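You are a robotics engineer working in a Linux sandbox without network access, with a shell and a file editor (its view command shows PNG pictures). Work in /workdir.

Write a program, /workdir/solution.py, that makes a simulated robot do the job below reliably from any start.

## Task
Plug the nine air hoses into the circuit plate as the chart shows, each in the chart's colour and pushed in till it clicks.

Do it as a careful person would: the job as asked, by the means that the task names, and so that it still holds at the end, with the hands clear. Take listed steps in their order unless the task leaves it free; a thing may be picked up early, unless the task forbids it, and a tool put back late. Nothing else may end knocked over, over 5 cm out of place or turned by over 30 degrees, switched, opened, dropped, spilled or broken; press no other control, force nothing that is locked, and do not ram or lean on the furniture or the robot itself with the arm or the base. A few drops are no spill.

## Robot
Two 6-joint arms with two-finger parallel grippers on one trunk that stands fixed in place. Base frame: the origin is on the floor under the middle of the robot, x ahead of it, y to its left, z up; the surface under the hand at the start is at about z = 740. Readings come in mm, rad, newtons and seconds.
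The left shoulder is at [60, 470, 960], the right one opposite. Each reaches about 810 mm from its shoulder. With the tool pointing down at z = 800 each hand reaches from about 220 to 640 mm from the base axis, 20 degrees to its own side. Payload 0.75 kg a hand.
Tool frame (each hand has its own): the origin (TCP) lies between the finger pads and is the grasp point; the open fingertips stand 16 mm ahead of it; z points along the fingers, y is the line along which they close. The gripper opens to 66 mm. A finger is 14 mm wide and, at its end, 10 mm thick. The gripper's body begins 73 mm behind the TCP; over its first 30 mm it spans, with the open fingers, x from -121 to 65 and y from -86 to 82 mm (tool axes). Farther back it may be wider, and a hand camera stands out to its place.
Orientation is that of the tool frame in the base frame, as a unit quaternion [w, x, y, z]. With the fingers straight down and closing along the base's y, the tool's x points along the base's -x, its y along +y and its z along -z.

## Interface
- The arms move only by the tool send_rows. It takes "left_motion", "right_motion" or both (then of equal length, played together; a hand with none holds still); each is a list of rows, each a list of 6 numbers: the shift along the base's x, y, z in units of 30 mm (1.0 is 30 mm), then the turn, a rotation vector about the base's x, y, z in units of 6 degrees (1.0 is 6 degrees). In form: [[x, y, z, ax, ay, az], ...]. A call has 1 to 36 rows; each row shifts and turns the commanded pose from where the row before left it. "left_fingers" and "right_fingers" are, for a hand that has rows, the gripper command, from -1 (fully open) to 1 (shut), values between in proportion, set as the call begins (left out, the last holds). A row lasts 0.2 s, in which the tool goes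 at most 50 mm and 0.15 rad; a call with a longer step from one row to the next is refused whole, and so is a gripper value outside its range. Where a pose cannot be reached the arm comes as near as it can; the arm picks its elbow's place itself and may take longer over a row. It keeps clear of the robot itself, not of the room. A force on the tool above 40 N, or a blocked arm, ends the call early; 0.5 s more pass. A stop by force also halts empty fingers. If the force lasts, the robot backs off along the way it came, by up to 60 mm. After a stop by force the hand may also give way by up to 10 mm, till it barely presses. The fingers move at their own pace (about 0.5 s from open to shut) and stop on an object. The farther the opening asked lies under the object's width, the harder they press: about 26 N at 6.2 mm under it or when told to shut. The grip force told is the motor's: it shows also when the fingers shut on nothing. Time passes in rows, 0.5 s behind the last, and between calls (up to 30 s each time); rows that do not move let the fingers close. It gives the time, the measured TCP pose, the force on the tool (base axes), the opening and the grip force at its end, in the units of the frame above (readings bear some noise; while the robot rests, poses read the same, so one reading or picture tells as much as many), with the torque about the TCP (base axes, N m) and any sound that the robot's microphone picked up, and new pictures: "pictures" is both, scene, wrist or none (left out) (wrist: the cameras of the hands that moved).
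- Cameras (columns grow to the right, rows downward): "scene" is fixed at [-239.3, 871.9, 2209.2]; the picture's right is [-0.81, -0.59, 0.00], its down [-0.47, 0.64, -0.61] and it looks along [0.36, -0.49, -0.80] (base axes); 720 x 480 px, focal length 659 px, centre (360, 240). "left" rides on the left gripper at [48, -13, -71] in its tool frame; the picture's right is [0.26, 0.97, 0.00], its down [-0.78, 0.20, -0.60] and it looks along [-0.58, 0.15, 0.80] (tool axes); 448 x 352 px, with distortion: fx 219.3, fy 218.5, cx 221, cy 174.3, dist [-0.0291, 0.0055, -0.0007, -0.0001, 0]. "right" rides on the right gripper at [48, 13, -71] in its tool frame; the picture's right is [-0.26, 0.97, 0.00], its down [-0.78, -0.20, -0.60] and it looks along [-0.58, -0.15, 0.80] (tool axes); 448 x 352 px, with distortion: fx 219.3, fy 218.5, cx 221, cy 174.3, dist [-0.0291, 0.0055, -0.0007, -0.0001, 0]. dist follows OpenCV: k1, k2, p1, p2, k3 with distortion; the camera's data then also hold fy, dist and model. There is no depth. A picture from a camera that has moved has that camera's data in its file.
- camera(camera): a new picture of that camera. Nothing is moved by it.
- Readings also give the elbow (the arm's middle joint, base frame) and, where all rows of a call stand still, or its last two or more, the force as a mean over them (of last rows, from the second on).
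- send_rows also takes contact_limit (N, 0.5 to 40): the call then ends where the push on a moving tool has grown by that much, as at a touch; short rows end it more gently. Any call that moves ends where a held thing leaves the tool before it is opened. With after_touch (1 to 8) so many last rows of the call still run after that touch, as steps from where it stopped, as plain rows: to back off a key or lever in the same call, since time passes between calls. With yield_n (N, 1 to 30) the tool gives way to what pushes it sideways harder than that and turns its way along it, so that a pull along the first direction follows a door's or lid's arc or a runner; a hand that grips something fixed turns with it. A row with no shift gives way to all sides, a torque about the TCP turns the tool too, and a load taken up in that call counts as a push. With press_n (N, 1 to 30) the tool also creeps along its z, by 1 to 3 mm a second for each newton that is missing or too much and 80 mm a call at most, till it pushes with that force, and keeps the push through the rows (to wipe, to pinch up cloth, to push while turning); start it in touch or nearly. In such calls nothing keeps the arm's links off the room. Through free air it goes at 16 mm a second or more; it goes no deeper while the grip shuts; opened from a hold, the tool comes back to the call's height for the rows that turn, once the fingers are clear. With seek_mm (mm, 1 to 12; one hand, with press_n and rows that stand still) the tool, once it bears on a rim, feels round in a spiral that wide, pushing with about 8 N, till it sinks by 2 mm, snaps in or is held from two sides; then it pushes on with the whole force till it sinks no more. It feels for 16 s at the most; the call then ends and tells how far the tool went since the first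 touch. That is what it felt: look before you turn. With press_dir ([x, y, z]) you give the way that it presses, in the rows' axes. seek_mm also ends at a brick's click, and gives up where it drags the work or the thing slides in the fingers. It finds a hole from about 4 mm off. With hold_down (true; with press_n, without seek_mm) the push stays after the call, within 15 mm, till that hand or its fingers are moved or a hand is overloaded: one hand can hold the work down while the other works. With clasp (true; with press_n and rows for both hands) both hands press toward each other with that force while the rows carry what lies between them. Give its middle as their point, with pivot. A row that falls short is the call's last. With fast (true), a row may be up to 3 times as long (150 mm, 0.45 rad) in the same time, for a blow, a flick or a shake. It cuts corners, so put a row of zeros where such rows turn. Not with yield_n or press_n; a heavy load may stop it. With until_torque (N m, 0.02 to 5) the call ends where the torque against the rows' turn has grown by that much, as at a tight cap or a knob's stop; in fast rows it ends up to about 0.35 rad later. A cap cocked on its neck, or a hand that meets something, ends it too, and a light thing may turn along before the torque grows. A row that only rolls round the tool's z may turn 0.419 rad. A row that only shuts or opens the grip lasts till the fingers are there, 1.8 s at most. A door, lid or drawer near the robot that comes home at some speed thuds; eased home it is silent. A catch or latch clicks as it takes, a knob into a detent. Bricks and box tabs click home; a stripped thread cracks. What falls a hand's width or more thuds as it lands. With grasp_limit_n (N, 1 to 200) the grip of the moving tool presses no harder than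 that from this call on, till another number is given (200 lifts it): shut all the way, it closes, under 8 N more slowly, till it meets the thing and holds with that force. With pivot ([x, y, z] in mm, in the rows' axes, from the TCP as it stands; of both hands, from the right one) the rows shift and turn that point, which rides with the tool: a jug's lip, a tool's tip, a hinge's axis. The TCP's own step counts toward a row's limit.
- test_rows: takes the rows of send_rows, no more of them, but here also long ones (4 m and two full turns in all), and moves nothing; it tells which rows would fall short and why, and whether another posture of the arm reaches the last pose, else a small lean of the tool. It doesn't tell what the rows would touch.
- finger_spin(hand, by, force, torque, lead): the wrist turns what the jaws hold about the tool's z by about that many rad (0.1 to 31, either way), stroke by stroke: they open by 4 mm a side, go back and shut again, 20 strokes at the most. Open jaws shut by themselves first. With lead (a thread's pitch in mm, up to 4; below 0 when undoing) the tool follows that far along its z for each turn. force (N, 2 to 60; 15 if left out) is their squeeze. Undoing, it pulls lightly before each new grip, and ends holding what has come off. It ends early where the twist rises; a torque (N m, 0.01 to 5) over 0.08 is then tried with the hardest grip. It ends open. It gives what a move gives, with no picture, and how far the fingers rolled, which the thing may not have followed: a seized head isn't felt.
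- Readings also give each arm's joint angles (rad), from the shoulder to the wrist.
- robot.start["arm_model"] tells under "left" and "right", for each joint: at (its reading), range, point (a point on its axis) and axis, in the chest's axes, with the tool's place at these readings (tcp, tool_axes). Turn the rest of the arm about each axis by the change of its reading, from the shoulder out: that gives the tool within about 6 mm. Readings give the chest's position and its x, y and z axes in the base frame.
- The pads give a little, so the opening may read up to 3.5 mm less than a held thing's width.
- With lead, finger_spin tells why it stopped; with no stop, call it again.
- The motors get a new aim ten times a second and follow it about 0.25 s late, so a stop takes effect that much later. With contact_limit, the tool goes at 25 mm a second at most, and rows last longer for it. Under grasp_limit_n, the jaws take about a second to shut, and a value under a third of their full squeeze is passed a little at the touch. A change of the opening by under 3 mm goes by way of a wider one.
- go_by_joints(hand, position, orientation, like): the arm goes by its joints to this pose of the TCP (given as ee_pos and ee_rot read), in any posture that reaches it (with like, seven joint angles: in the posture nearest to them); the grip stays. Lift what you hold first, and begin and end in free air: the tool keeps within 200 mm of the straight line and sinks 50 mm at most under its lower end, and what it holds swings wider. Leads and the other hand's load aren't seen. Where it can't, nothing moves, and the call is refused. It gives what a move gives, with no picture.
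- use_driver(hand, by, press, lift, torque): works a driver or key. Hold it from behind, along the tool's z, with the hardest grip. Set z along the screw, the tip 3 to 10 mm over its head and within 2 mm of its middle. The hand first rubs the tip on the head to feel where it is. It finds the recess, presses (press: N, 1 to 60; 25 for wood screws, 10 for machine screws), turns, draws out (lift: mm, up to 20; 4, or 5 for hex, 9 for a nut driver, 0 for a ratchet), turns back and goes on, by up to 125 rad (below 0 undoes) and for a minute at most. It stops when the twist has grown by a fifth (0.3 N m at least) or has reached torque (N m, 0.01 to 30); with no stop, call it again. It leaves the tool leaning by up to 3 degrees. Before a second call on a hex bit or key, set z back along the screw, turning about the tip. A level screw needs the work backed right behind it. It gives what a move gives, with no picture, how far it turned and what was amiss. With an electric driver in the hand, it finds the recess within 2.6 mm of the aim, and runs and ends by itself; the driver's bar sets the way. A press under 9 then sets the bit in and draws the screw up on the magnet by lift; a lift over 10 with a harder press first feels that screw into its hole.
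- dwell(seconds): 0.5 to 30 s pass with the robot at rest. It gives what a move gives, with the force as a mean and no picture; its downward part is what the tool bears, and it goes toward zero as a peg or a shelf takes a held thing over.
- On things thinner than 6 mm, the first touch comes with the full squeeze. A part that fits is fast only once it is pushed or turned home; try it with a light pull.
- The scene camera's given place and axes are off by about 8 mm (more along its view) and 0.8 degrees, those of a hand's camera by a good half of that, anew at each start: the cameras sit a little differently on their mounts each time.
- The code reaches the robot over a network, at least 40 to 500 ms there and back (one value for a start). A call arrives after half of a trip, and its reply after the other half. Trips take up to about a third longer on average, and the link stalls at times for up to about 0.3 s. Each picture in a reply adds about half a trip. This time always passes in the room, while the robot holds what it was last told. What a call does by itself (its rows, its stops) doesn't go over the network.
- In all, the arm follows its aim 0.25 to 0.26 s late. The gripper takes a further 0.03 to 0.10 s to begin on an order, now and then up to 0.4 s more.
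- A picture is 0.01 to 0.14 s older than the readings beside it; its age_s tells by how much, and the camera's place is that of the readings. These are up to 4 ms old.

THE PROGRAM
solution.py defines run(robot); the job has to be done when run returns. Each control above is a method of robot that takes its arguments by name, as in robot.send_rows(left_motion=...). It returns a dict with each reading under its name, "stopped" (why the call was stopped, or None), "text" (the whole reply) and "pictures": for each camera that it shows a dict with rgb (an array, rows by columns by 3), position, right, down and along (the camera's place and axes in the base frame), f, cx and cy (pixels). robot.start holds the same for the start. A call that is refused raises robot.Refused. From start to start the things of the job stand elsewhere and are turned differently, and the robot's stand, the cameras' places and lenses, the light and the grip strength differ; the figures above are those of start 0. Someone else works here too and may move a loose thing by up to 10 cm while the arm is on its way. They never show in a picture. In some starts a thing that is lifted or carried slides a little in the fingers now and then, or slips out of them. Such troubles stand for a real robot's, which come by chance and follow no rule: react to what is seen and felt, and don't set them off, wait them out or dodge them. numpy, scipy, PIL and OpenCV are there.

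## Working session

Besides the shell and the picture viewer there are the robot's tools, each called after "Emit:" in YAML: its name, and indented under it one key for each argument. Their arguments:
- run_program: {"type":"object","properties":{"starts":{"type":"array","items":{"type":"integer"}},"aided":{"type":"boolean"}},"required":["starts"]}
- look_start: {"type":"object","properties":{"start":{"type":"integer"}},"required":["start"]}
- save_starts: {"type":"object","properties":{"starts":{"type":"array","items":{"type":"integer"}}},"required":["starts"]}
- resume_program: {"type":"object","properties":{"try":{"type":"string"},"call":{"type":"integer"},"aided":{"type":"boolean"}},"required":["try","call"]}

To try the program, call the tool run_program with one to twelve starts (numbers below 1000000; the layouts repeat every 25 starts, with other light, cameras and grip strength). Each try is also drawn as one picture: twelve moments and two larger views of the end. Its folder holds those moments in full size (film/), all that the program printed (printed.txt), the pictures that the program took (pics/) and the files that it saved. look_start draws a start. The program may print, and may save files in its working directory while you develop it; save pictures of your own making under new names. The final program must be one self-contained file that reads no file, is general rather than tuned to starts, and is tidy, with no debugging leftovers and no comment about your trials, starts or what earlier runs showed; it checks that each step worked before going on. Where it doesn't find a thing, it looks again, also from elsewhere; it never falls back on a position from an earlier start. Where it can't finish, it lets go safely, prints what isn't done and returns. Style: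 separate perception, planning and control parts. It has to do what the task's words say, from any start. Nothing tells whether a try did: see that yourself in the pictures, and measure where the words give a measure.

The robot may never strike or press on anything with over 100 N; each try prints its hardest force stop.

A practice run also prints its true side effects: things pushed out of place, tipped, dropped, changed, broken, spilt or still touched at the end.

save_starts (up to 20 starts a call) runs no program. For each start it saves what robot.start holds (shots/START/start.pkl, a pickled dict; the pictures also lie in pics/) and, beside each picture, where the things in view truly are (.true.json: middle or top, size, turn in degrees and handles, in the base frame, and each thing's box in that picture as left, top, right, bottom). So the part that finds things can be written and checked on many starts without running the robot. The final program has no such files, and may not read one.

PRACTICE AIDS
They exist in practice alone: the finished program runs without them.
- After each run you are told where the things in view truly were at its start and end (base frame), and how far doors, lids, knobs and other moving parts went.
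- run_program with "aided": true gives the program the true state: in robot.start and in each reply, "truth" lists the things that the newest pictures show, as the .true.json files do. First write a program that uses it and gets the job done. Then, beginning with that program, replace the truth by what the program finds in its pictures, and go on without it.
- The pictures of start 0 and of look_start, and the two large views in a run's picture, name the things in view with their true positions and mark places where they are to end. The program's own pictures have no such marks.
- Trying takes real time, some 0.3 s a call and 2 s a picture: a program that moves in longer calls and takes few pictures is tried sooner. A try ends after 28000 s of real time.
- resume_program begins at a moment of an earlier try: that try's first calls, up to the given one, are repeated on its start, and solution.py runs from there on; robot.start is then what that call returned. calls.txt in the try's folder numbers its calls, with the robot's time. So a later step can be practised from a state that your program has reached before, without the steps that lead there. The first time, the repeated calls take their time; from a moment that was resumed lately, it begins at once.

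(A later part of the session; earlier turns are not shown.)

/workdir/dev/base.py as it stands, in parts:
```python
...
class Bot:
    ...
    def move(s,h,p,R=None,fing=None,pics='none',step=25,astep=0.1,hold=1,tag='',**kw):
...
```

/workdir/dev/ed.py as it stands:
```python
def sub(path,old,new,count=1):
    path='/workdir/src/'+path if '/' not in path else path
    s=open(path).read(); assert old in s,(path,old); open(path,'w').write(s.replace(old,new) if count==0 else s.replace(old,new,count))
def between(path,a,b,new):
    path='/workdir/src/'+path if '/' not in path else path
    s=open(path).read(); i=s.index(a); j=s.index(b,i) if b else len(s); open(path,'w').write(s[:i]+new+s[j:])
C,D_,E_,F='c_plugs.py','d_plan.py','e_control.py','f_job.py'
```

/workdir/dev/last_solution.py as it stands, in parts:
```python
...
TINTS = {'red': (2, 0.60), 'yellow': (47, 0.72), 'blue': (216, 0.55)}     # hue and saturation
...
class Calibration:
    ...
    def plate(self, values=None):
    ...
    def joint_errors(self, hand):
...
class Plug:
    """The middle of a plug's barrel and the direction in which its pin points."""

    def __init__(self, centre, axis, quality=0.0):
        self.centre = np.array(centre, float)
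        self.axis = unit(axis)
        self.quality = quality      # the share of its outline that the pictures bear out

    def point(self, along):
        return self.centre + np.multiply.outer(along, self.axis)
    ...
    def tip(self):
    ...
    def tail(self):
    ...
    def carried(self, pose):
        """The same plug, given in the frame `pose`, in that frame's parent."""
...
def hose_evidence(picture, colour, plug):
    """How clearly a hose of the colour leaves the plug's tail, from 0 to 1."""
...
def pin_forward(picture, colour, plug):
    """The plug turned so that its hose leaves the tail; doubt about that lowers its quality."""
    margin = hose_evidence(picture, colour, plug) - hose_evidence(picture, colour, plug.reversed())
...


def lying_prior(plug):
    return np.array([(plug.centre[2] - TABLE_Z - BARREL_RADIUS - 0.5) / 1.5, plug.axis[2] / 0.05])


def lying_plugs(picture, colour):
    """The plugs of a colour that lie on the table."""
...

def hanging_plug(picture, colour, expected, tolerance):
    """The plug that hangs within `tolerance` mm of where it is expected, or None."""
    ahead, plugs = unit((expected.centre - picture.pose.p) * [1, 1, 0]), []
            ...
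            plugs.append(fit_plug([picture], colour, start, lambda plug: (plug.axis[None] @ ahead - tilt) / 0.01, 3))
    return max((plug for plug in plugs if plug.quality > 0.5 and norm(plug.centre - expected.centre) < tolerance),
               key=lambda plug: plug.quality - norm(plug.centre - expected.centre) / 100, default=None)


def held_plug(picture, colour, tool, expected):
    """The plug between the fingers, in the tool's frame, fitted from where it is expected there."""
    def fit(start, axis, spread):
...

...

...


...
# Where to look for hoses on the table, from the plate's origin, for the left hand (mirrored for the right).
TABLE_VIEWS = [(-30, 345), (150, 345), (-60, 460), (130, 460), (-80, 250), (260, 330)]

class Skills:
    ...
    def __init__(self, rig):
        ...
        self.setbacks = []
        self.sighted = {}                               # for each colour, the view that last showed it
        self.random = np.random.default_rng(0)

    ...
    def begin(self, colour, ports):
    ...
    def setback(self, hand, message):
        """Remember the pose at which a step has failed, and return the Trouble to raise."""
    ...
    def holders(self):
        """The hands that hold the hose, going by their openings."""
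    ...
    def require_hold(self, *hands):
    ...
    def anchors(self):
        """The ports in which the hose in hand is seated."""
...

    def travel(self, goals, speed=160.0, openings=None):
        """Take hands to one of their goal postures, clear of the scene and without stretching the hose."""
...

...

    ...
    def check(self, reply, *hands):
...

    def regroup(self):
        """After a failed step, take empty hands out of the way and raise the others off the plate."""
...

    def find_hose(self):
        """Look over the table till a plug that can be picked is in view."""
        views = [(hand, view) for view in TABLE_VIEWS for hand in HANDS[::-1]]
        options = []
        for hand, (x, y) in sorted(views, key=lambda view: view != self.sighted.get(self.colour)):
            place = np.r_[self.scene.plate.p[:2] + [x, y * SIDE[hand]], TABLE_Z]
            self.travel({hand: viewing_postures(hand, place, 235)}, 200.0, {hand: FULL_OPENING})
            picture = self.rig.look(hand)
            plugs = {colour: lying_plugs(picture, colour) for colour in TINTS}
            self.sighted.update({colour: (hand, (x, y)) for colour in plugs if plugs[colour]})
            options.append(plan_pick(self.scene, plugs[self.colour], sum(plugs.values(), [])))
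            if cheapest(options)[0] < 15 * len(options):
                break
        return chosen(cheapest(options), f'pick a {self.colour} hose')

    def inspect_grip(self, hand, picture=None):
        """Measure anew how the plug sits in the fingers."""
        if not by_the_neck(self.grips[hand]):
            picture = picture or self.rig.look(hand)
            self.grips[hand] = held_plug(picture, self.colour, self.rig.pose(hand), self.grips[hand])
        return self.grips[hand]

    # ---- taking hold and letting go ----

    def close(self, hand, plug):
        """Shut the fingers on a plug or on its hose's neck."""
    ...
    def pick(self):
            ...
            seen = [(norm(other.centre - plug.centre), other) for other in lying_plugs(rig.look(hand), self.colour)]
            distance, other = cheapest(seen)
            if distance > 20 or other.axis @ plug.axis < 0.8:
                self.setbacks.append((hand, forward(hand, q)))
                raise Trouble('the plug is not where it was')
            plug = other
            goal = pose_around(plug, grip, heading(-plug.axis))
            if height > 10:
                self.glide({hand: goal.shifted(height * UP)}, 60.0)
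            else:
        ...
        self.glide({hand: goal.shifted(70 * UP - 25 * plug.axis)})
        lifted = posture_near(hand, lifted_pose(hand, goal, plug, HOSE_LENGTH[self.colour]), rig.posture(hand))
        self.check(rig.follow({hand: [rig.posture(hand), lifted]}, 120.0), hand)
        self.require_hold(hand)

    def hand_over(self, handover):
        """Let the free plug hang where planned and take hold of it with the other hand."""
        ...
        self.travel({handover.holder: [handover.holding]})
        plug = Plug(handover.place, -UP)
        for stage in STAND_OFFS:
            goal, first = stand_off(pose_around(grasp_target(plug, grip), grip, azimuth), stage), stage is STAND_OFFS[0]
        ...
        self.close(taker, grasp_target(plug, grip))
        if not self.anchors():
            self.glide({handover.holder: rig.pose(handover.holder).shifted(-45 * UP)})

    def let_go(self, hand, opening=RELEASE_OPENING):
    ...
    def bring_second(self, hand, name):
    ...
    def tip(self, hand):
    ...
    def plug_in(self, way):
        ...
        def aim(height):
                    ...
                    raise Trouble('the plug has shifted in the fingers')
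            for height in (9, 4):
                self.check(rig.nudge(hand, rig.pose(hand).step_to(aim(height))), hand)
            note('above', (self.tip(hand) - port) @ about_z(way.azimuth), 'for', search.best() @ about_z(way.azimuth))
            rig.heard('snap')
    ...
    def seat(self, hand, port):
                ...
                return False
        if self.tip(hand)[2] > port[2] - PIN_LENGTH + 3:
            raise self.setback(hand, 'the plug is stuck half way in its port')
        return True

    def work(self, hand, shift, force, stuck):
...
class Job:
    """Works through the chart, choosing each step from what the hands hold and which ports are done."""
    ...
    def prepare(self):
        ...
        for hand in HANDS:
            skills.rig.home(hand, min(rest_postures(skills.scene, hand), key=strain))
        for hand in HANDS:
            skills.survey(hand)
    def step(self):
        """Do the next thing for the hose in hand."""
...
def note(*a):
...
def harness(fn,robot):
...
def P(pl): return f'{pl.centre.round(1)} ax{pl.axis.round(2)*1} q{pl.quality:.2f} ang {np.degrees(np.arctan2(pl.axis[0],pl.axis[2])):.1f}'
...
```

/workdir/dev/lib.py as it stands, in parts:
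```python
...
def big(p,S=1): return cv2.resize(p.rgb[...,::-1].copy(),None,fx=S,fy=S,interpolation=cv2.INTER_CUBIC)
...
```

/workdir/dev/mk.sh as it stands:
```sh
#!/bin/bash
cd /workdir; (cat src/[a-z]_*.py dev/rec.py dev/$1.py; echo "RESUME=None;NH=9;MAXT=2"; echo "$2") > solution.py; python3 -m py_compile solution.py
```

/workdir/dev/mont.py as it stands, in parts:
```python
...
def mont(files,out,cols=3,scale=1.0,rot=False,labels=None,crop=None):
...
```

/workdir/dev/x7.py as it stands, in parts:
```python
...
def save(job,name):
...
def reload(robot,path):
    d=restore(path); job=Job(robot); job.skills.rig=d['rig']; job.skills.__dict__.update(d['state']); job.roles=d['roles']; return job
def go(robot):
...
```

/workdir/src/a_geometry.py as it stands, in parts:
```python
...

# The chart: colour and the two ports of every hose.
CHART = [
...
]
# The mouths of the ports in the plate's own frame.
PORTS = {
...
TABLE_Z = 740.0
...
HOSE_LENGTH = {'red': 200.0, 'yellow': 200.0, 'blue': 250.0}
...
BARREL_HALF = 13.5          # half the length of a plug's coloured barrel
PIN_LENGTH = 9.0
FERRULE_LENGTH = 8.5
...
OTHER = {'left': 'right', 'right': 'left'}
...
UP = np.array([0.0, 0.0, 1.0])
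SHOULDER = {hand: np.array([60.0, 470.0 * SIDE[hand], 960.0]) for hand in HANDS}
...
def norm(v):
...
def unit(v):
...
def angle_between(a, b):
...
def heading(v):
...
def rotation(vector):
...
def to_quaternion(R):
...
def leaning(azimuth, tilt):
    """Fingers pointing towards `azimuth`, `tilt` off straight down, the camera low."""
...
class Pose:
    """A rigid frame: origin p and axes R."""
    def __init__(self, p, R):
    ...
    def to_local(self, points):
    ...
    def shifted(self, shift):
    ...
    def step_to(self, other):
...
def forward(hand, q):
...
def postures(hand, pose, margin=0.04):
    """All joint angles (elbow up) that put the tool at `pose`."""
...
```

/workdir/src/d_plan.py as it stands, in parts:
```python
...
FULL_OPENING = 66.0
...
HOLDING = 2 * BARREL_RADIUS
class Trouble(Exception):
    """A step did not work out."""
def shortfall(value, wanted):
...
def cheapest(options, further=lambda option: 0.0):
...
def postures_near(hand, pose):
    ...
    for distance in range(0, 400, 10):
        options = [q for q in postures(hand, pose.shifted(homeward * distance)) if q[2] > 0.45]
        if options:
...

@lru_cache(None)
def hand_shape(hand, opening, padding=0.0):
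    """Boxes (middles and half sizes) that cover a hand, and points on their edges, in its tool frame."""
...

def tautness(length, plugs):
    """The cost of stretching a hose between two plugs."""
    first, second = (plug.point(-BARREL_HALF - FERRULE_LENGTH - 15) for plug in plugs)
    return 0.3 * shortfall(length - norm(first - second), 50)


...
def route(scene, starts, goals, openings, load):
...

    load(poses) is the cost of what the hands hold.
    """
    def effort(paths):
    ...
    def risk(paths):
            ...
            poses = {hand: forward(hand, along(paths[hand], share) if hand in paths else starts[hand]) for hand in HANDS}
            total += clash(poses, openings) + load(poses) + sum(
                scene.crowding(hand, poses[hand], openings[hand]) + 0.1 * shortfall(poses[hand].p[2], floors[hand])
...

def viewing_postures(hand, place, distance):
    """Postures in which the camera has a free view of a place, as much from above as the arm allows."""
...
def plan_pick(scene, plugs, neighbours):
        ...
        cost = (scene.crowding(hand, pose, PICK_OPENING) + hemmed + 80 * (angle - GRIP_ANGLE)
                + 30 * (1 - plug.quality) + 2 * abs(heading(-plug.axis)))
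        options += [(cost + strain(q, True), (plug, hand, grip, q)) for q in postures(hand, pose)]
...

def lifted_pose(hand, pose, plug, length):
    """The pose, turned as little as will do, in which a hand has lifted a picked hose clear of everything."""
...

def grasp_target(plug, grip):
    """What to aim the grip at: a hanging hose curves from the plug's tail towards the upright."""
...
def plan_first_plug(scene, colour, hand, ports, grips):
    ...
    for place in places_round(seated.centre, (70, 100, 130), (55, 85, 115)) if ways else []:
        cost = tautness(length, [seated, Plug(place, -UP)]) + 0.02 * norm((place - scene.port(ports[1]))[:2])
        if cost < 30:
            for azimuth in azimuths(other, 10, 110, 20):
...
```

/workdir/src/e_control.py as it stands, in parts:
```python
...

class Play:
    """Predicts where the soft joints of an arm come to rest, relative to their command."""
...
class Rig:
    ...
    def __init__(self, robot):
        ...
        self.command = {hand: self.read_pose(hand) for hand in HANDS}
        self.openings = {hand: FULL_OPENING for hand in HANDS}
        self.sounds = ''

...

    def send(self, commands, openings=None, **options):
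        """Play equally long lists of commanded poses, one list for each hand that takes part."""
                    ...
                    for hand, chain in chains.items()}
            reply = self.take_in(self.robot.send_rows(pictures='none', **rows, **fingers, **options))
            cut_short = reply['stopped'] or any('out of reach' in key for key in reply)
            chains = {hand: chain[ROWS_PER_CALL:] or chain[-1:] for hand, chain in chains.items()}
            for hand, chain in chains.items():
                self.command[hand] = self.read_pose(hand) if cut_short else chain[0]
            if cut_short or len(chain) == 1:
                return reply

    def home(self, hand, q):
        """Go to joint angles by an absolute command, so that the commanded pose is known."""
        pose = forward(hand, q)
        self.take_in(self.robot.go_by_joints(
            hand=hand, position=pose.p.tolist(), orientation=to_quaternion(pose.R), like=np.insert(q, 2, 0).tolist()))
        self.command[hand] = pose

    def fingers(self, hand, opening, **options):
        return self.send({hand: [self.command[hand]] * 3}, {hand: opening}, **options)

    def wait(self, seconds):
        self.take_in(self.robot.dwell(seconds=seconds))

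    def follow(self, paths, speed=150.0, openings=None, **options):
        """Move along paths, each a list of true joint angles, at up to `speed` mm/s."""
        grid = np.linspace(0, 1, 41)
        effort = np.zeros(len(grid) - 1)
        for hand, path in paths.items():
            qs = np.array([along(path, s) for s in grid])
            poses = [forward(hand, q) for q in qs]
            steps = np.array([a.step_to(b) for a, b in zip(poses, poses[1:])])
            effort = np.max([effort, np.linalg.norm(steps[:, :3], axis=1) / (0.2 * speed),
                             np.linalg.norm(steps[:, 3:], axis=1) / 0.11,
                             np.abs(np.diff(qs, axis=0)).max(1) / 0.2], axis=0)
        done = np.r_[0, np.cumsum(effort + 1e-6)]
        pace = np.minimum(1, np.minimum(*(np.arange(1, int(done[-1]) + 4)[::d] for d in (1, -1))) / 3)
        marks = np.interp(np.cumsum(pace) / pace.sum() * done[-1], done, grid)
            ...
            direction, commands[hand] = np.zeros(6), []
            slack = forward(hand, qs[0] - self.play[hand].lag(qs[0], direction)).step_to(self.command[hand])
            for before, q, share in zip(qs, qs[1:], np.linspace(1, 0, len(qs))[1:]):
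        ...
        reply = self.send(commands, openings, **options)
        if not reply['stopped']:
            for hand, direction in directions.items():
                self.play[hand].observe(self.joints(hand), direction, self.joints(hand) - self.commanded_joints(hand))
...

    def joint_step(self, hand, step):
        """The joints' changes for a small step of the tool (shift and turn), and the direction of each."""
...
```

```bash
cd /workdir; cp -r src dev/src_020; cat > /tmp/e1.py <<'E'
exec(open('dev/ed.py').read())
A='a_geometry.py'
between(A,"# The chart: colour","# The mouths",'''# The chart: colour and the two ports of every hose, in an order that leaves the hands room.
CHART = [
    ('red', 'A2', 'C1'), ('red', 'B2', 'C2'), ('red', 'V2', 'B1'), ('red', 'V4', 'A1'),
    ('yellow', 'S2', 'V14'), ('blue', 'P1', 'S1'), ('blue', 'P2', 'V1'), ('yellow', 'R2', 'V12'), ('blue', 'P3', 'R1'),
]
''')
# ---- control ----
sub(E_,'''class Play:''','''def fell_short(reply):
    return any('out of reach' in key for key in reply)


class Play:''')
sub(E_,'''        self.openings = {hand: FULL_OPENING for hand in HANDS}
''','''        self.adrift = set(HANDS)        # hands whose commanded pose is only estimated
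        self.openings = {hand: FULL_OPENING for hand in HANDS}
''')
between(E_,"            cut_short = reply['stopped']","    def fingers(",'''            chains = {hand: chain[ROWS_PER_CALL:] or chain[-1:] for hand, chain in chains.items()}
            self.command.update({hand: chain[0] for hand, chain in chains.items()})
            if reply['stopped'] or fell_short(reply):
                self.command.update({hand: self.command_for(hand, self.joints(hand), np.zeros(6)) for hand in chains})
                self.adrift.update(chains)
                return reply
            if max(map(len, chains.values())) == 1:
                return reply

    def command_for(self, hand, q, direction):
        """The pose to command for the joints, arriving in `direction`, to come to rest at the readings q."""
        return forward(hand, q - self.play[hand].lag(q, direction))

    def go_by_joints(self, hand, posture):
        """Go to a true posture by an absolute command, after which the commanded pose is known."""
        q = posture - self.calibration.joint_errors(hand)
        pose = self.command_for(hand, q, np.clip((q - self.joints(hand)) / 0.004, -1, 1))
        try:
            reply = self.take_in(self.robot.go_by_joints(
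                hand=hand, position=pose.p.tolist(), orientation=to_quaternion(pose.R), like=np.insert(q, 2, 0).tolist()))
        except self.robot.Refused:
            return False
        if reply['stopped']:
            self.command[hand] = self.command_for(hand, self.joints(hand), np.zeros(6))
            self.adrift.add(hand)
        else:
            self.command[hand] = pose
            self.adrift.discard(hand)
        return not reply['stopped']

''')
sub(E_,'''    def follow(self, paths, speed=150.0, openings=None, **options):
        """Move along paths, each a list of true joint angles, at up to `speed` mm/s."""
''','''    def progress(self, paths):
        """The share of their paths that the hands have come."""
        poses, scale = {hand: self.pose(hand) for hand in paths}, [1] * 3 + [100] * 3
        return min(np.linspace(0, 1, 51), key=lambda share: sum(
            norm(poses[hand].step_to(forward(hand, along(path, share))) * scale) for hand, path in paths.items()))

    def follow(self, paths, speed, openings=None):
        """Move along paths, each a list of true postures, at up to `speed` mm/s. Returns what went wrong, or None.

        Where rows fall short, mostly at a straight wrist, the arms go on by their joints for a stretch.
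        """
        for _ in range(4):
            reply = self.stream(paths, speed, openings)
            if reply['stopped'] or not fell_short(reply):
                return reply['stopped']
            shares = np.minimum(self.progress(paths) + np.arange(0.04, 0.3, 0.02), 1)
            bent = [share for share in shares if all(abs(along(path, share)[4]) > 0.2 for path in paths.values())]
            paths = stretches(paths, (bent or shares[-1:])[0], 1)
            if not all(self.go_by_joints(hand, path[0]) for hand, path in paths.items()):
                break
        return 'the way is out of reach'

    def stream(self, paths, speed, openings):
        """Send paths as rows that start and stop gently and allow for the joints' play."""
''')
sub(E_,"int(done[-1]) + 4)[::d] for d in (1, -1))) / 3)","int(done[-1]) + 5)[::d] for d in (1, -1))) / 4)")
between(E_,"            slack = forward(hand, qs[0]","    def joint_step(",'''            slack = self.command_for(hand, qs[0], direction).step_to(self.command[hand])
            for before, q, share in zip(qs, qs[1:], np.linspace(1, 0, len(qs))[1:]):
                direction = np.clip(direction + (q - before) / 0.004, -1, 1)
                commands[hand].append(self.command_for(hand, q, direction).moved(slack * share ** 4))
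            directions[hand] = direction
        reply = self.send(commands, openings)
        for hand in set(paths) - self.adrift:
            self.play[hand].observe(self.joints(hand), directions[hand], self.joints(hand) - self.commanded_joints(hand))
        return reply

''')
sub(E_,'''        if not reply['stopped']:
            moved = (self''','''        if hand not in self.adrift:
            moved = (self''')
sub(E_,"def send(self, commands, openings=None, **options):","def send(self, commands, openings=None):")
sub(E_,"**rows, **fingers, **options))","**rows, **fingers))")
sub(E_,'''    def fingers(self, hand, opening, **options):
        return self.send({hand: [self.command[hand]] * 3}, {hand: opening}, **options)''','''    def fingers(self, hand, opening):
        self.send({hand: [self.command[hand]] * 3}, {hand: opening})''')
# ---- planning ----
sub(D_,"if q[2] > 0.45]","if q[2] > 0.62]")
sub(D_,'''@lru_cache(None)
def hand_shape''','''def stretches(paths, first, last):
    """The parts of some hands' paths between two shares of the way."""
    return {hand: [along(path, share) for share in np.linspace(first, last, 17)] for hand, path in paths.items()}


@lru_cache(None)
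def hand_shape''')
sub(D_,'''def tautness(length, plugs):
    """The cost of stretching a hose between two plugs."""
    first, second = (plug.point(-BARREL_HALF - FERRULE_LENGTH - 15) for plug in plugs)
    return 0.3 * shortfall(length - norm(first - second), 50)
''','''def slack(length, plugs):
    """How much longer a hose is than the way between two plugs."""
    first, second = (plug.point(-BARREL_HALF - FERRULE_LENGTH - 15) for plug in plugs)
    return length - norm(first - second)


def tautness(length, plugs):
    """The cost of stretching a hose between two plugs."""
    return 0.3 * shortfall(slack(length, plugs), 50)
''')
sub(D_,'''        cost = tautness(length, [seated, Plug(place, -UP)]) + 0.02 * norm((place - scene.port(ports[1]))[:2])
''','''        ends = [seated, Plug(place, -UP)]
        cost = (tautness(length, ends) + 0.002 * shortfall(100, slack(length, ends))
                + 0.02 * norm((place - scene.port(ports[1]))[:2]))
''')
sub(D_,"    load(poses) is the cost of what the hands hold.\n","    load(poses, openings) is the cost of the hose in hand.\n")
sub(D_,"clash(poses, openings) + load(poses) + sum(","clash(poses, openings) + load(poses, openings) + sum(")
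between(D_,"def lifted_pose(","def grasp_target(",'''def lifted_posture(hand, q, length):
    """The posture, turned from q as little as will do, in which a hand has lifted a picked hose clear of everything."""
    pose, options = forward(hand, q), []
    place = np.r_[pose.p[:2], HANDOVER_Z + length - 28]
    for tilt, inward in itertools.product((0.3, 0.6, 0.9), range(0, 200, 20)):
        fingers = leaning(heading(place - SHOULDER[hand]), tilt)[:, 2]
        turn = rotation(unit(np.cross(pose.R[:, 2], fingers)) * angle_between(pose.R[:, 2], fingers))
        lifted = Pose(place - inward * unit(fingers * [1, 1, 0]), turn @ pose.R)
        options += [(norm(other - q) + 0.01 * inward + 3 * tilt + 100 * shortfall(other[2], 0.85), other)
                    for other in postures(hand, lifted, 0.1)]
    return chosen(cheapest(options), 'lift the hose')


def hose_load(scene, colour, grips, anchors):
    """The cost of the hose in hand as a function of the hands' poses and openings."""
    def load(poses, openings):
        ends = [seated_plug(scene.port(name)) for name in anchors] + [AIR_GRIP.carried(poses[hand]) for hand in grips]
        cost = sum(scene.obstruction(grip.carried(poses[hand])) for hand, grip in grips.items())
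        if len(ends) == 1:
            hanging = Plug(np.r_[ends[0].point(-HANG_AHEAD)[:2], ends[0].centre[2] - length + 28], -UP)
            cost += scene.obstruction(hanging)
            hose = np.linspace(ends[0].point(-HANG_AHEAD), hanging.centre, 12)
        else:
            cost += tautness(length, ends)
            hose = hose_arch(ends[0].tail, ends[1].tail, length)
        return cost + sum(0.03 * shortfall(gaps_to_hand(hand, poses[hand], openings[hand], hose), 30).sum()
                          for hand in HANDS if hand not in grips)

    length = free_length(colour, *grips.values()) if grips else 0
    return load if grips else lambda poses, openings: 0.0


def way_back(scene, hand, pose, opening):
    """Where an empty hand draws back to: along its fingers if there is room, else more steeply."""
    shifts = [rise * UP - back * pose.R[:, 2] for back, rise in ((60, 0), (50, 20), (30, 40), (0, 50))]
    return min((pose.shifted(shift) for shift in shifts), key=lambda goal: 0.2 * (goal.p - pose.p)[2] + sum(
        scene.crowding(hand, pose.shifted(share * (goal.p - pose.p)), opening) for share in (0.5, 1)))


''')
sub(D_,"+ 30 * (1 - plug.quality) + 2","+ 30 * (1 - plug.quality) + 150 * plug.doubtful + 2")
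sub(D_,'''def viewing_postures(''','''def on_bench(scene, place):
    x, y, _ = scene.plate.to_local(place)
    return -180 < x < 420 and abs(y) < 620


def viewing_postures(''')
# ---- perception ----
sub(C,'''    def __init__(self, centre, axis, quality=0.0):''','''    def __init__(self, centre, axis, quality=0.0, doubtful=False):''')
sub(C,'''bear out
''','''bear out
        self.doubtful = doubtful    # no hose is clearly seen to leave just one of its ends
''')
between(C,'''    """The plug turned so that its hose''','def lying_prior','''    """The plug turned so that its hose leaves the tail."""
    margin = hose_evidence(picture, colour, plug) - hose_evidence(picture, colour, plug.reversed())
    return Plug(plug.centre, plug.axis if margin > 0 else -plug.axis, plug.quality, abs(margin) < 0.4)


''')
sub(C,'''def hanging_plug(picture, colour, expected, tolerance):
    """The plug that hangs within `tolerance` mm of where it is expected, or None."""''','''def hanging_plug(picture, colour, expected, tolerance, seated=()):
    """The plug, none of the `seated` ones, that hangs within `tolerance` mm of where it is expected, or None."""''')
between(C,"    return max((plug for plug in plugs if plug.quality > 0.5","def held_plug",'''    return max((plug for plug in plugs if plug.quality > 0.5 and norm(plug.centre - expected.centre) < tolerance
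                and not any(looks_like(picture, plug, other) for other in seated)),
               key=lambda plug: plug.quality - norm(plug.centre - expected.centre) / 100, default=None)


''')
sub(C,'''def hanging_plug(''','''def looks_like(picture, plug, other):
    """Whether two plugs are the same, given that a picture says little about distance."""
    sight, apart = other.centre - picture.pose.p, plug.centre - other.centre
    return norm(np.cross(unit(sight), apart)) < 10 and norm(apart) < 0.3 * norm(sight)


def hanging_plug(''')
# ---- skills ----
sub(F,"(-80, 250), (260, 330)]","(-80, 250), (260, 330),\n               (60, 260), (40, 420), (250, 480), (-110, 370)]")
sub(F,"# for each colour, the view that last showed it","# for each colour, where plugs of it were last seen")
between(F,"    def travel(","    def regroup(",'''    def move(self, paths, speed, openings=None):
        """Follow paths; hands that meet something go back the way they came."""
        mishap = self.rig.follow(paths, speed, openings)
        if mishap:
            troubles = [self.setback(hand, f'a move has failed: {mishap}') for hand in paths]
            if 'left the tool' not in mishap:
                self.rig.follow(stretches(paths, self.rig.progress(paths), 0), 60.0)
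            raise troubles[0]

    def travel(self, goals, speed=160.0, openings=None):
        """Take hands to one of their goal postures, clear of the scene and without stretching the hose."""
        rig, scene, grips = self.rig, self.scene, {hand: self.grips[hand] for hand in self.holders()}
        widths = {hand: HOLDING if hand in grips else max(rig.openings[hand], (openings or {}).get(hand, 0))
                  for hand in HANDS}
        paths = route(scene, {hand: rig.posture(hand) for hand in HANDS}, goals, widths,
                      hose_load(scene, self.colour, grips, self.anchors()))
        self.move(paths, min(speed, 120.0) if set(grips) & set(goals) else speed, openings)
        for hand in rig.adrift & set(goals):
            rig.go_by_joints(hand, paths[hand][-1])

    def glide(self, goals, speed=80.0):
        """Take hands to poses along straight lines."""
        self.move({hand: straight_path(hand, self.rig.posture(hand), goal) for hand, goal in goals.items()}, speed)

    def rest(self, *hands):
        self.travel({hand: rest_postures(self.scene, hand) for hand in hands}, 200.0)

    def withdraw(self, hand):
        """Draw the empty fingers back and go out of the way."""
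        self.glide({hand: way_back(self.scene, hand, self.rig.pose(hand), self.rig.openings[hand])})
        self.rest(hand)

''')
between(F,"    def find_hose(","    def inspect_grip(",'''    def find_hose(self):
        """Look over the table, first where the colour was last seen, till a plug that can be picked is in view."""
        scene, lead = self.scene, self.sighted.get(self.colour)
        views = [np.r_[scene.plate.p[:2] + [x, y * side], TABLE_Z] for x, y in TABLE_VIEWS for side in (-1, 1)]
        if lead is not None:
            views = [lead] + sorted(views, key=lambda view: norm(view - lead))
        options, visited = [], []
        while views and len(visited) < 30 and cheapest(options)[0] >= 15 * min(len(options), 8):
            visited.append(views.pop(0))
            hand = 'left' if visited[-1][1] > scene.plate.p[1] else 'right'
            self.travel({hand: viewing_postures(hand, visited[-1], 235)}, 200.0, {hand: FULL_OPENING})
            picture = self.rig.look(hand)
            plugs = {colour: [plug for plug in lying_plugs(picture, colour) if on_bench(scene, plug.centre)]
                     for colour in TINTS}
            for colour in plugs:
                places = [plug.centre for plug in plugs[colour] if not plug.doubtful]
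                if places:
                    self.sighted[colour] = np.mean(places, axis=0)
            options.append(plan_pick(scene, plugs[self.colour], sum(plugs.values(), [])))
            views = [plug.centre for plug in plugs[self.colour]
                     if min(norm(plug.centre - place) for place in visited) > 50][:1] + views
        return chosen(cheapest(options), f'pick a {self.colour} hose')

''')
between(F,"            distance, other = cheapest(seen)","            goal = pose_around(plug, grip, heading(-plug.axis))",'''            distance, other = cheapest(seen)
            if distance < 20 and other.doubtful and other.axis @ plug.axis < 0:
                other = other.reversed()
            if distance > 20 or other.axis @ plug.axis < 0.8:
                self.setbacks.append((hand, forward(hand, q)))
                raise Trouble('the plug is not where it was')
            plug = other
''')
between(F,"        lifted = posture_near(hand, lifted_pose","        self.require_hold(hand)\n\n    def hand_over",'''        q = rig.posture(hand)
        self.move({hand: [q, lifted_posture(hand, q, HOSE_LENGTH[self.colour])]}, 120.0)
''')
between(F,"        plug = Plug(handover.place, -UP)\n","        if not self.anchors():\n            self.glide",'''
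        def goal():
            return pose_around(grasp_target(plug, grip), grip, azimuth)

        plug = Plug(handover.place, -UP)
        self.travel({taker: [posture_near(taker, stand_off(goal(), STAND_OFFS[0]), handover.taking)]},
                    openings={taker: FULL_OPENING})
        plug = self.sight_hanging(taker, plug)
        for stage, calm in zip(STAND_OFFS[1:], (12, 6)):
            for _ in range(4):
                self.glide({taker: stand_off(goal(), stage)})
                before, plug = plug, self.sight_hanging(taker, plug)
                if norm(plug.centre - before.centre) < calm:
                    break
                rig.wait(1.0)
        rig.settle(taker, goal(), 1.5, 3)
        self.close(taker, grasp_target(plug, grip))
''')
sub(F,'''    def inspect_grip(''','''    def sight_hanging(self, hand, expected):
        """The free plug of the hose that the other hand holds; it may still be swinging."""
        seated = [seated_plug(self.scene.port(name)) for name in self.seated]
        for _ in range(3):
            self.require_hold(OTHER[hand])
            plug = hanging_plug(self.rig.look(hand), self.colour, expected, 70, seated)
            note('hanging', plug and P(plug))
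            if plug:
                return plug
            self.rig.wait(1.5)
        raise self.setback(hand, 'the hanging plug is not in view')

    def inspect_grip(''')
sub(F,'''            for height in (9, 4):
                self.check(rig.nudge(hand, rig.pose(hand).step_to(aim(height))), hand)
''','''            for height in (9, 4, 4):
                if rig.nudge(hand, rig.pose(hand).step_to(aim(height)))['stopped']:
                    raise self.setback(hand, f'the way to {way.name} is blocked')
                if height < 9 and norm((aim(height).p - rig.pose(hand).p)[:2]) < 1.3:
                    break
''')
sub(F,'''        if self.tip(hand)[2] > port[2] - PIN_LENGTH + 3:
            raise self.setback(hand, 'the plug is stuck half way in its port')
        return True
''','''        raise self.setback(hand, 'the plug is stuck in its port without a click')
''')
sub(F,'''            skills.rig.home(hand, min(rest_postures(skills.scene, hand), key=strain))
''','''            skills.rig.go_by_joints(hand, min(rest_postures(skills.scene, hand), key=strain))
''')
E
python3 /tmp/e1.py; grep -n "rig.glide\|self.check\|\.home(" src/*.py; export OMP_NUM_THREADS=1 OPENBLAS_NUM_THREADS=1; time python3 dev/t20.py 01234
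```

```text
358 -67
   4 r:A2  az  25 sh1.03 q4 0.61 h 99 s 99 | l:C1  az-100 sh0.97 q4 1.11 h 41 s 40 | wait [ 72.   6. 135.] az-110 t0.9
   4 l:B2  az -18 sh0.96 q4 0.67 h 67 s 69 | r:C2  az  92 sh1.01 q4 0.91 h 15 s 26 | wait [87. 43. 75.] az90 t2.8
   3 l:V2  az -10 sh1.05 q4 0.94 h 47 s 57 | r:B1  az  40 sh0.53 q4-0.41 h 24 s 34 | wait [ 63. -41. 135.] az110 t1.3
   4 l:A1  az -32 sh0.67 q4-0.36 h 14 s 21 | r:V4  az -20 sh0.89 q4 1.22 h 16 s 23 | wait [-54. -92. 105.] az50 t1.9
   3 r:V14 az  40 sh0.62 q4-0.40 h 12 s 11 | l:S2  az -55 sh0.48 q4-0.48 h 60 s 43 | wait [-39.  66. 105.] az-50 t2.0
   4 r:P1  az  85 sh0.53 q4-0.55 h 31 s 28 | l:S1  az -85 sh0.47 q4-0.63 h 12 s 18 | wait [ -4. 105. 135.] az-50 t2.0
  15 r:P2  az  85 sh0.47 q4-0.62 h 25 s 35 | r:V1  az  55 sh0.49 q4-0.46 h 10 s 18 | wait [ 72.   6. 135.] az-110 t3.6 neck 0 [  0. -80.  62.] az55
  17 r:R2  az 130 sh0.75 q4 1.37 h 58 s 59 | r:V12 az  48 sh0.43 q4-0.56 h 12 s 30 | wait [-67.  38. 105.] az-30 t5.2 neck 1 [-52. -30.  62.] az70
  17 r:R1  az  40 sh0.35 q4-0.70 h 15 s 26 | r:P3  az  85 sh0.43 q4-0.69 h 23 s 10 | wait [-72. 114. 105.] az-10 t3.4 neck 0 [-100.    0.   62.] az55
418 -70
   4 r:A2  az  40 sh1.06 q4 0.32 h 99 s 99 | l:C1  az -92 sh1.02 q4 1.07 h 41 s 39 | wait [ 70.   7. 135.] az-90 t0.6
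   5 r:C2  az  70 sh1.03 q4 0.56 h 90 s 98 | l:B2  az -18 sh1.05 q4 0.62 h 43 s 43 | wait [-134.    5.   75.] az-50 t2.0
   3 r:B1  az 108 sh1.01 q4 1.26 h 51 s 58 | l:V2  az -25 sh1.00 q4 0.58 h 42 s 43 | wait [-65.  40. 135.] az-50 t0.9
   4 r:V4  az -20 sh0.97 q4 1.19 h 16 s 26 | l:A1  az  12 sh0.98 q4 1.04 h 21 s 20 | wait [ 37.  67. 135.] az-110 t7.2
   3 r:V14 az  40 sh0.67 q4-0.31 h 13 s 15 | l:S2  az -48 sh0.53 q4-0.41 h 60 s 43 | wait [-39.  66. 105.] az-50 t2.0
   2 r:P1  az  55 sh0.53 q4-0.41 h 57 s 67 | l:S1  az -55 sh0.49 q4-0.47 h 14 s 26 | wait [ -4. 105. 135.] az-50 t2.1
   8 l:P2  az  -2 sh1.00 q4 1.09 h  6 s 13 | r:V1  az  63 sh0.57 q4-0.44 h 12 s 17 | wait [ 72.  -6. 135.] az110 t2.9
  19 r:V12 az 123 sh0.86 q4 1.32 h 17 s 15 | r:R2  az  32 sh0.47 q4-0.49 h 33 s 40 | wait [-67. -32. 105.] az-30 t14.3 neck 2 [-69. -40.  62.] az115
  15 l:P3  az -10 sh1.09 q4 1.03 h  5 s 12 | r:R1  az  32 sh0.44 q4-0.54 h 12 s 25 | wait [  59. -116.  135.] az30 t2.0
419 -129
   4 r:A2  az  85 sh1.04 q4 0.72 h 99 s 99 | l:C1  az -78 sh1.05 q4 0.75 h 28 s 35 | wait [ 68.   6. 135.] az-70 t0.9
  16 r:B2  az  48 sh0.65 q4-0.32 h135 s143 | r:C2  az -12 sh1.05 q4 0.94 h 11 s 15 | wait [ 31.  66. 105.] az-50 t1.2 neck 1 [-69. -40.  62.] az115
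   9 l:V2  az -55 sh1.11 q4 0.25 h 40 s 42 | r:B1  az  32 sh0.56 q4-0.37 h 19 s 30 | wait [ 63. -41. 135.] az110 t0.9
   4 r:V4  az -12 sh0.75 q4 0.94 h 16 s 21 | l:A1  az -10 sh1.00 q4 0.72 h 29 s 29 | wait [ 35.  67. 135.] az-90 t5.7
   3 l:S2  az -40 sh0.64 q4-0.36 h 88 s 97 | r:V14 az  40 sh0.58 q4-0.36 h 12 s 12 | wait [ 31. -66. 105.] az50 t2.3
   3 r:P1  az  55 sh0.46 q4-0.50 h 56 s 65 | l:S1  az -55 sh0.58 q4-0.35 h 14 s 26 | wait [  2. 106. 135.] az-110 t2.4
  13 l:P2  az -18 sh1.05 q4 0.89 h  5 s 12 | r:V1  az  55 sh0.49 q4-0.50 h 10 s 19 | wait [ 72.  -6. 135.] az110 t3.5
  20 r:V12 az 115 sh0.74 q4 1.24 h 17 s 18 | r:R2  az  25 sh0.41 q4-0.59 h 33 s 40 | wait [-74.   5. 105.] az-50 t6.4 neck 2 [-80.   0.  62.] az85
  18 r:P3  az  48 sh0.37 q4-0.65 h 15 s 27 | r:R1  az  25 sh0.38 q4-0.64 h 12 s 24 | wait [ 84.  56. 135.] az-70 t4.1 neck 0 [-80.   0.  62.] az55
456 -117
   4 r:A2  az  63 sh1.02 q4 0.33 h 99 s 99 | l:C1  az -70 sh1.04 q4 0.67 h 25 s 33 | wait [ 68.   6. 135.] az-70 t1.1
  18 r:C2  az  63 sh1.01 q4 0.51 h 88 s 97 | r:B2  az  92 sh0.99 q4 1.04 h 44 s 43 | wait [-65.  40. 105.] az-50 t0.8 neck 1 [-69. -40.  62.] az100
  17 r:V2  az  40 sh0.58 q4-0.35 h 55 s 63 | r:B1  az 100 sh1.00 q4 1.24 h 43 s 43 | wait [ 31.  66. 105.] az-50 t2.0 neck 1 [-30.  52.  62.] az115
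   4 l:A1  az -25 sh0.92 q4 0.38 h 16 s 23 | r:V4  az -20 sh0.89 q4 1.07 h 16 s 25 | wait [-54. -92. 105.] az50 t6.0
   4 l:S2  az -63 sh0.66 q4-0.32 h 81 s 75 | r:V14 az  32 sh0.66 q4-0.34 h 15 s 19 | wait [ 31. -66. 105.] az50 t1.8
   3 r:P1  az  48 sh0.51 q4-0.44 h 59 s 68 | l:S1  az -48 sh0.60 q4-0.34 h 15 s 27 | wait [  2. 106. 135.] az-110 t2.0
  15 r:P2  az  48 sh0.46 q4-0.51 h 14 s 27 | r:V1  az  63 sh0.57 q4-0.50 h 13 s 16 | wait [ 70.   7. 135.] az-90 t3.8 neck 0 [-87. -50.  62.] az55
  25 r:V12 az 115 sh0.85 q4 1.31 h 17 s 23 | r:R2  az  25 sh0.48 q4-0.48 h 32 s 39 | wait [-74.   5. 105.] az-50 t9.2 neck 4 [-80.   0.  62.] az85
  18 r:P3  az  40 sh0.42 q4-0.58 h 12 s 25 | r:R1  az  25 sh0.45 q4-0.52 h 12 s 22 | wait [ 84.  56. 135.] az-70 t2.9 neck 0 [-100.    0.   62.] az55
453 -70
  16 l:C1  az -78 sh1.04 q4 0.85 h 99 s 99 | l:A2  az-100 sh1.00 q4 1.14 h 33 s 37 | wait [-74.  -5. 105.] az50 t1.3 neck 1 [-80.   0.  62.] az-85
   5 r:C2  az  55 sh1.05 q4 0.36 h 86 s 95 | l:B2  az -32 sh1.07 q4 0.35 h 43 s 41 | wait [-65.  40. 135.] az-50 t1.2
   3 l:V2  az -70 sh1.02 q4 0.37 h 32 s 34 | r:B1  az 100 sh1.03 q4 1.20 h 43 s 43 | wait [ 63. -41. 105.] az110 t1.2
   4 r:V4  az -12 sh0.95 q4 1.02 h 16 s 22 | l:A1  az   5 sh1.00 q4 0.88 h 26 s 22 | wait [ 35.  67. 135.] az-90 t5.3
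   3 l:S2  az -48 sh0.58 q4-0.35 h 87 s 92 | r:V14 az -12 sh1.03 q4 1.13 h 12 s 20 | wait [ 31. -66. 135.] az50 t1.5
   2 r:P1  az  55 sh0.57 q4-0.35 h 56 s 66 | l:S1  az -55 sh0.53 q4-0.42 h 14 s 26 | wait [ -4. 105. 135.] az-50 t2.3
   7 l:P2  az  -2 sh1.02 q4 1.05 h  7 s 13 | r:V1  az  63 sh0.62 q4-0.42 h 13 s 15 | wait [ 72.  -6. 135.] az110 t3.9
  19 r:V12 az 115 sh0.88 q4 1.27 h 17 s 21 | r:R2  az  32 sh0.51 q4-0.44 h 34 s 40 | wait [-76.   3. 105.] az-30 t9.7 neck 2 [-69. -40.  62.] az100
  14 l:P3  az -18 sh1.03 q4 0.83 h  4 s 10 | r:R1  az  25 sh0.47 q4-0.49 h 12 s 23 | wait [  59. -116.  135.] az30 t1.8
real	2m59.360s
user	2m59.058s
sys	0m0.152s
```

```bash
cd /workdir; sed -i "s/job.roles=d\['roles'\]; return job/job.roles=d['roles']; d['rig'].__dict__.setdefault('adrift',set()); return job/" dev/x7.py; cat > dev/x10.py <<'E'
exec(open('/workdir/dev/x7.py').read().split('def go(robot)')[0])
def go(robot):
    job=Job(robot); job.prepare(); sk=job.skills; rig=sk.rig
    for k in WHICH:
        colour,*ports=CHART[k]; sk.begin(colour,tuple(ports))
        while not sk.anchors():
            try: job.step()
            except Trouble as e: note('TROUBLE',e); sk.regroup()
        hand,=sk.holders(); name,=set(ports)-sk.seated
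        if k%2 and not by_the_neck(sk.grips[hand]): sk.bring_second(hand,name)
        save(job,str(REC.n))
        sk.let_go(hand)
        port=sk.scene.port(sk.anchors()[0])
        for h in HANDS:
            sk.travel({h:viewing_postures(h,port,235)}); rig.look(h); sk.rest(h)
        save(job,str(REC.n))
def run(robot): harness(go,robot)
E
dev/mk.sh x10 "WHICH=[1,4,5,8]"; cat dev/v2.py dev/lg.sh
```

```text
exec(open('/workdir/dev/lib.py').read())
run=sys.argv[1]; P=load(run); ns=[int(a) for a in sys.argv[2:]]
mont([big(P[n][0]) for n in ns],'v/m.png',3,1,True,[str(n) for n in ns])
#!/bin/bash
# brief log
grep -E "${2:-TROUBLE|SEATED|Traceback|Error|stopped|reach|heard.: .(pop|thud)|real}" /workdir/runs/$1/log.txt | cut -c1-${3:-170}
```

Emit:
run_program:
  starts: [50,54,59]

```text
start 50: the program ran to its end; ended at 494 s after 241 calls; force stops 0; side effects: none; picture: runs/021_start50/film.png
truly, at the start (base frame, mm): air hose middle [443.0, 358.0, 743.0]; hose plug middle [298.0, 351.0, 747.0], turned -87.0 degrees; hose plug middle [588.0, 365.0, 747.0], turned -87.0 degrees; air hose middle [397.0, 312.0, 743.0]; hose plug middle [252.0, 307.0, 747.0], turned -88.0 degrees; hose plug middle [542.0, 316.0, 747.0], turned -88.0 degrees; air hose middle [457.0, 256.0, 743.0]; hose plug middle [315.0, 284.0, 747.0], turned -101.0 degrees; hose plug middle [600.0, 228.0, 747.0], turned -101.0 degrees; air hose middle [395.0, 214.0, 743.0]; hose plug middle [275.0, 211.0, 747.0], turned -89.0 degrees; hose plug middle [515.0, 217.0, 747.0], turned -89.0 degrees; air hose middle [395.0, 175.0, 743.0]; hose plug middle [274.0, 176.0, 747.0], turned -90.0 degrees; hose plug middle [515.0, 175.0, 747.0], turned -90.0 degrees; air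 hose middle [363.0, -332.0, 743.0]
truly, at the end (base frame, mm): air hose middle [335.0, -164.0, 834.0]; hose plug middle [398.0, -241.0, 805.0], turned 60.0 degrees; hose plug middle [320.0, -77.0, 785.0], turned -55.0 degrees; air hose middle [457.0, 256.0, 743.0]; hose plug middle [315.0, 284.0, 747.0], turned -101.0 degrees; hose plug middle [600.0, 228.0, 747.0], turned -101.0 degrees; air hose middle [367.0, 12.0, 868.0]; hose plug middle [376.0, -10.0, 811.0], turned -8.0 degrees; hose plug middle [338.0, 64.0, 805.0], turned 34.0 degrees; air hose middle [395.0, 175.0, 743.0]; hose plug middle [274.0, 176.0, 747.0], turned -90.0 degrees; hose plug middle [515.0, 175.0, 747.0], turned -90.0 degrees; air hose middle [363.0, -332.0, 743.0]; hose plug middle [243.0, -336.0, 747.0], turned -88.0 degrees; hose plug middle [483.0, -328.0, 747.0], turned -88.0 degrees; air hose middle [357.0, -386.0, 743.0]

start 54: the program ran to its end; ended at 424 s after 224 calls; force stops 0; side effects: none; picture: runs/021_start54/film.png
truly, at the start (base frame, mm): air hose middle [574.0, 323.0, 743.0]; hose plug middle [434.0, 361.0, 747.0], turned -105.0 degrees; hose plug middle [714.0, 285.0, 747.0], turned -105.0 degrees; air hose middle [456.0, 305.0, 743.0]; hose plug middle [316.0, 347.0, 747.0], turned -107.0 degrees; hose plug middle [595.0, 263.0, 747.0], turned -107.0 degrees; air hose middle [458.0, 214.0, 743.0]; hose plug middle [313.0, 216.0, 747.0], turned -91.0 degrees; hose plug middle [604.0, 212.0, 747.0], turned -91.0 degrees; air hose middle [565.0, 165.0, 743.0]; hose plug middle [446.0, 152.0, 747.0], turned -83.0 degrees; hose plug middle [685.0, 179.0, 747.0], turned -83.0 degrees; air hose middle [444.0, 134.0, 743.0];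 hose plug middle [324.0, 124.0, 747.0], turned -85.0 degrees; hose plug middle [564.0, 144.0, 747.0], turned -85.0 degrees; air hose middle [479.0, -399.0, 743.0]
truly, at the end (base frame, mm): air hose middle [331.0, 6.0, 858.0]; hose plug middle [329.0, 39.0, 792.0], turned 176.0 degrees; hose plug middle [342.0, -79.0, 806.0], turned -180.0 degrees; air hose middle [456.0, 305.0, 743.0]; hose plug middle [316.0, 347.0, 747.0], turned -107.0 degrees; hose plug middle [595.0, 263.0, 747.0], turned -107.0 degrees; air hose middle [405.0, -216.0, 833.0]; hose plug middle [392.0, -285.0, 768.0], turned -12.0 degrees; hose plug middle [342.0, -162.0, 805.0], turned 56.0 degrees; air hose middle [565.0, 164.0, 744.0]; hose plug middle [446.0, 149.0, 747.0], turned -80.0 degrees; hose plug middle [685.0, 175.0, 747.0], turned -83.0 degrees; air hose middle [407.0, -45.0, 867.0]; hose plug middle [422.0, -71.0, 811.0], turned -19.0 degrees; hose plug middle [388.0, 13.0, 805.0], turned 43.0 degrees; air hose middle [479.0, -399.0, 743.0]

start 59: the program ran to its end; ended at 494 s after 232 calls; force stops 0; side effects: none; picture: runs/021_start59/film.png
truly, at the start (base frame, mm): air hose middle [547.0, 399.0, 743.0]; hose plug middle [402.0, 411.0, 747.0], turned -95.0 degrees; hose plug middle [692.0, 387.0, 747.0], turned -95.0 degrees; air hose middle [502.0, 307.0, 743.0]; hose plug middle [357.0, 308.0, 747.0], turned -90.0 degrees; hose plug middle [648.0, 305.0, 747.0], turned -91.0 degrees; air hose middle [459.0, 272.0, 743.0]; hose plug middle [313.0, 269.0, 747.0], turned -89.0 degrees; hose plug middle [604.0, 274.0, 747.0], turned -89.0 degrees; air hose middle [445.0, 213.0, 743.0]; hose plug middle [325.0, 212.0, 747.0],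 turned -90.0 degrees; hose plug middle [565.0, 214.0, 747.0], turned -90.0 degrees; air hose middle [518.0, 193.0, 743.0]; hose plug middle [398.0, 199.0, 747.0], turned -93.0 degrees; hose plug middle [638.0, 187.0, 747.0], turned -93.0 degrees; air hose middle [492.0, -336.0, 743.0]
truly, at the end (base frame, mm): air hose middle [332.0, 55.0, 856.0]; hose plug middle [346.0, 90.0, 790.0], turned -164.0 degrees; hose plug middle [343.0, -27.0, 805.0], turned 177.0 degrees; air hose middle [405.0, -189.0, 830.0]; hose plug middle [431.0, -290.0, 757.0], turned -2.0 degrees; hose plug middle [343.0, -113.0, 805.0], turned 62.0 degrees; air hose middle [459.0, 272.0, 743.0]; hose plug middle [313.0, 269.0, 747.0], turned -89.0 degrees; hose plug middle [604.0, 274.0, 747.0], turned -89.0 degrees; air hose middle [405.0, 55.0, 841.0]; hose plug middle [425.0, -7.0, 805.0], turned -32.0 degrees; hose plug middle [418.0, 101.0, 772.0], turned 46.0 degrees; air hose middle [518.0, 193.0, 745.0]; hose plug middle [398.0, 202.0, 747.0], turned -93.0 degrees; hose plug middle [639.0, 190.0, 747.0], turned -90.0 degrees; air hose middle [492.0, -336.0, 743.0]
```

```bash
cd /workdir; export OMP_NUM_THREADS=1 OPENBLAS_NUM_THREADS=1; for s in 50 54 59; do dev/lg.sh 021_start$s "TROUBLE|SEATED|Traceback|Error|stopped|reach|go_by|pop|thud|real" 150; done; cat > dev/t35.py <<'E'
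exec(open('/workdir/dev/lib.py').read())
ims=[];names=[]
for run in sys.argv[1:]:
    P=load(run); lines=open(f'runs/{run}/log.txt').read().split('\n')
    ns=[]; after=False; prev=None
    idx=[i for i,l in enumerate(lines) if 'CHECKPOINT' in l]
    for a,b in zip(idx[::2],idx[1::2]): ns+=[int(l.split()[0]) for l in lines[a:b] if ' camera ' in l]
    print(run,ns)
    ims+=[big(P[n][0]) for n in ns]; names+=[f'{run[-2:]}:{n}' for n in ns]
mont(ims,'v/m.png',4,1,True,names)
E
python3 dev/t35.py 021_start50 021_start59
```

```text
1 go_by_joints t=1.5 left n=0 p=[369.9, 330.2, 1030.7] F=[5.4, -3.0, 2.2] w=66.0 {'hand': 'left', 'position': [369.6666491414859, 331.9007196179494, 1
2 go_by_joints t=2.9 right n=0 p=[369.8, -330.1, 1030.8] F=[5.1, 1.9, 2.3] w=66.1 {'hand': 'right', 'position': [369.6666491414859, -331.9007196179494
   # SEATED B2 right 0 [-0.08  0.04 -2.42] [  1.14   0.09 -10.27]
87 send_rows t=176.6 left n=8 p=[484.0, 218.5, 824.1] F=[-0.4, 0.6, 0.9] w=0.0  stopped in row 8 (left hand): the held thing left the tool; the comman
   # TROUBLE a move has failed: stopped in row 8 (left hand): the held thing left the tool; the commanded pose is now the measured one
92 go_by_joints t=189.1 left n=0 p=[329.8, 333.1, 1028.7] F=[-3.6, 2.2, -3.2] w=25.9 {'hand': 'left', 'position': [332.9347074072323, 332.015907788573
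   # SEATED S2 left 0 [-0.79 -0.4  -2.38] [-0.63 -0.55 -8.19]
   # SEATED P1 right 0 [-0.77  0.21 -1.97] [ 0.4   0.18 -9.76]
   # SEATED R1 right 0 [-1.94  0.24 -2.81] [-1.56  0.31 -8.57]
   # real 750.68
1 go_by_joints t=1.7 left n=0 p=[370.0, 330.2, 1030.7] F=[5.0, -2.7, 1.9] w=65.8 {'hand': 'left', 'position': [369.6666491414859, 331.9007196179494, 1
2 go_by_joints t=3.1 right n=0 p=[370.2, -330.4, 1030.3] F=[5.3, 3.3, 1.7] w=66.2 {'hand': 'right', 'position': [369.6666491414859, -331.9007196179494
   # SEATED C2 right 0 [ 0.32 -0.31 -1.49] [ 0.7  -0.09 -9.57]
   # SEATED S2 left 0 [-0.6   0.76 -1.23] [ 0.49  0.53 -9.38]
   # SEATED P1 right 0 [-1.57 -0.04 -2.84] [ -1.37   0.21 -10.12]
   # SEATED P3 left 0 [-0.56  0.08 -2.08] [ 0.27  0.19 -9.27]
216 send_rows t=406.0 right n=3 p=[402.6, -285.0, 891.2] F=[-1.2, -0.3, -1.1] w=26.0 {'right_fingers': 0.21212121212121215}  {'heard': 'thud'}
   # real 654.54
1 go_by_joints t=1.9 left n=0 p=[370.1, 330.7, 1030.8] F=[7.1, -4.0, 3.2] w=66.1 {'hand': 'left', 'position': [369.6666491414859, 331.9007196179494, 1
2 go_by_joints t=3.4 right n=0 p=[369.9, -330.7, 1030.3] F=[5.2, 2.4, 1.6] w=66.0 {'hand': 'right', 'position': [369.6666491414859, -331.9007196179494
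   # SEATED B2 right 1 [-0.97 -0.27 -2.04] [-0.64 -0.32 -9.52]
   # SEATED V14 right 0 [-0.43 -0.17 -0.82] [ 0.08  0.04 -9.14]
   # SEATED P1 right 0 [ 0.75 -1.31 -0.32] [  1.77   0.2  -10.03]
   # SEATED P3 left 0 [ 1.29  0.44 -1.03] [ 1.37  0.28 -9.34]
224 send_rows t=473.4 right n=3 p=[396.8, -231.9, 888.3] F=[0.1, 0.1, 2.6] w=26.5 {'right_fingers': 0.21212121212121215}  {'heard': 'thud'}
   # real 747.37
021_start50 [68, 71, 138, 141, 188, 191, 237, 240]
021_start59 [75, 78, 127, 130, 178, 181, 228, 231]
```

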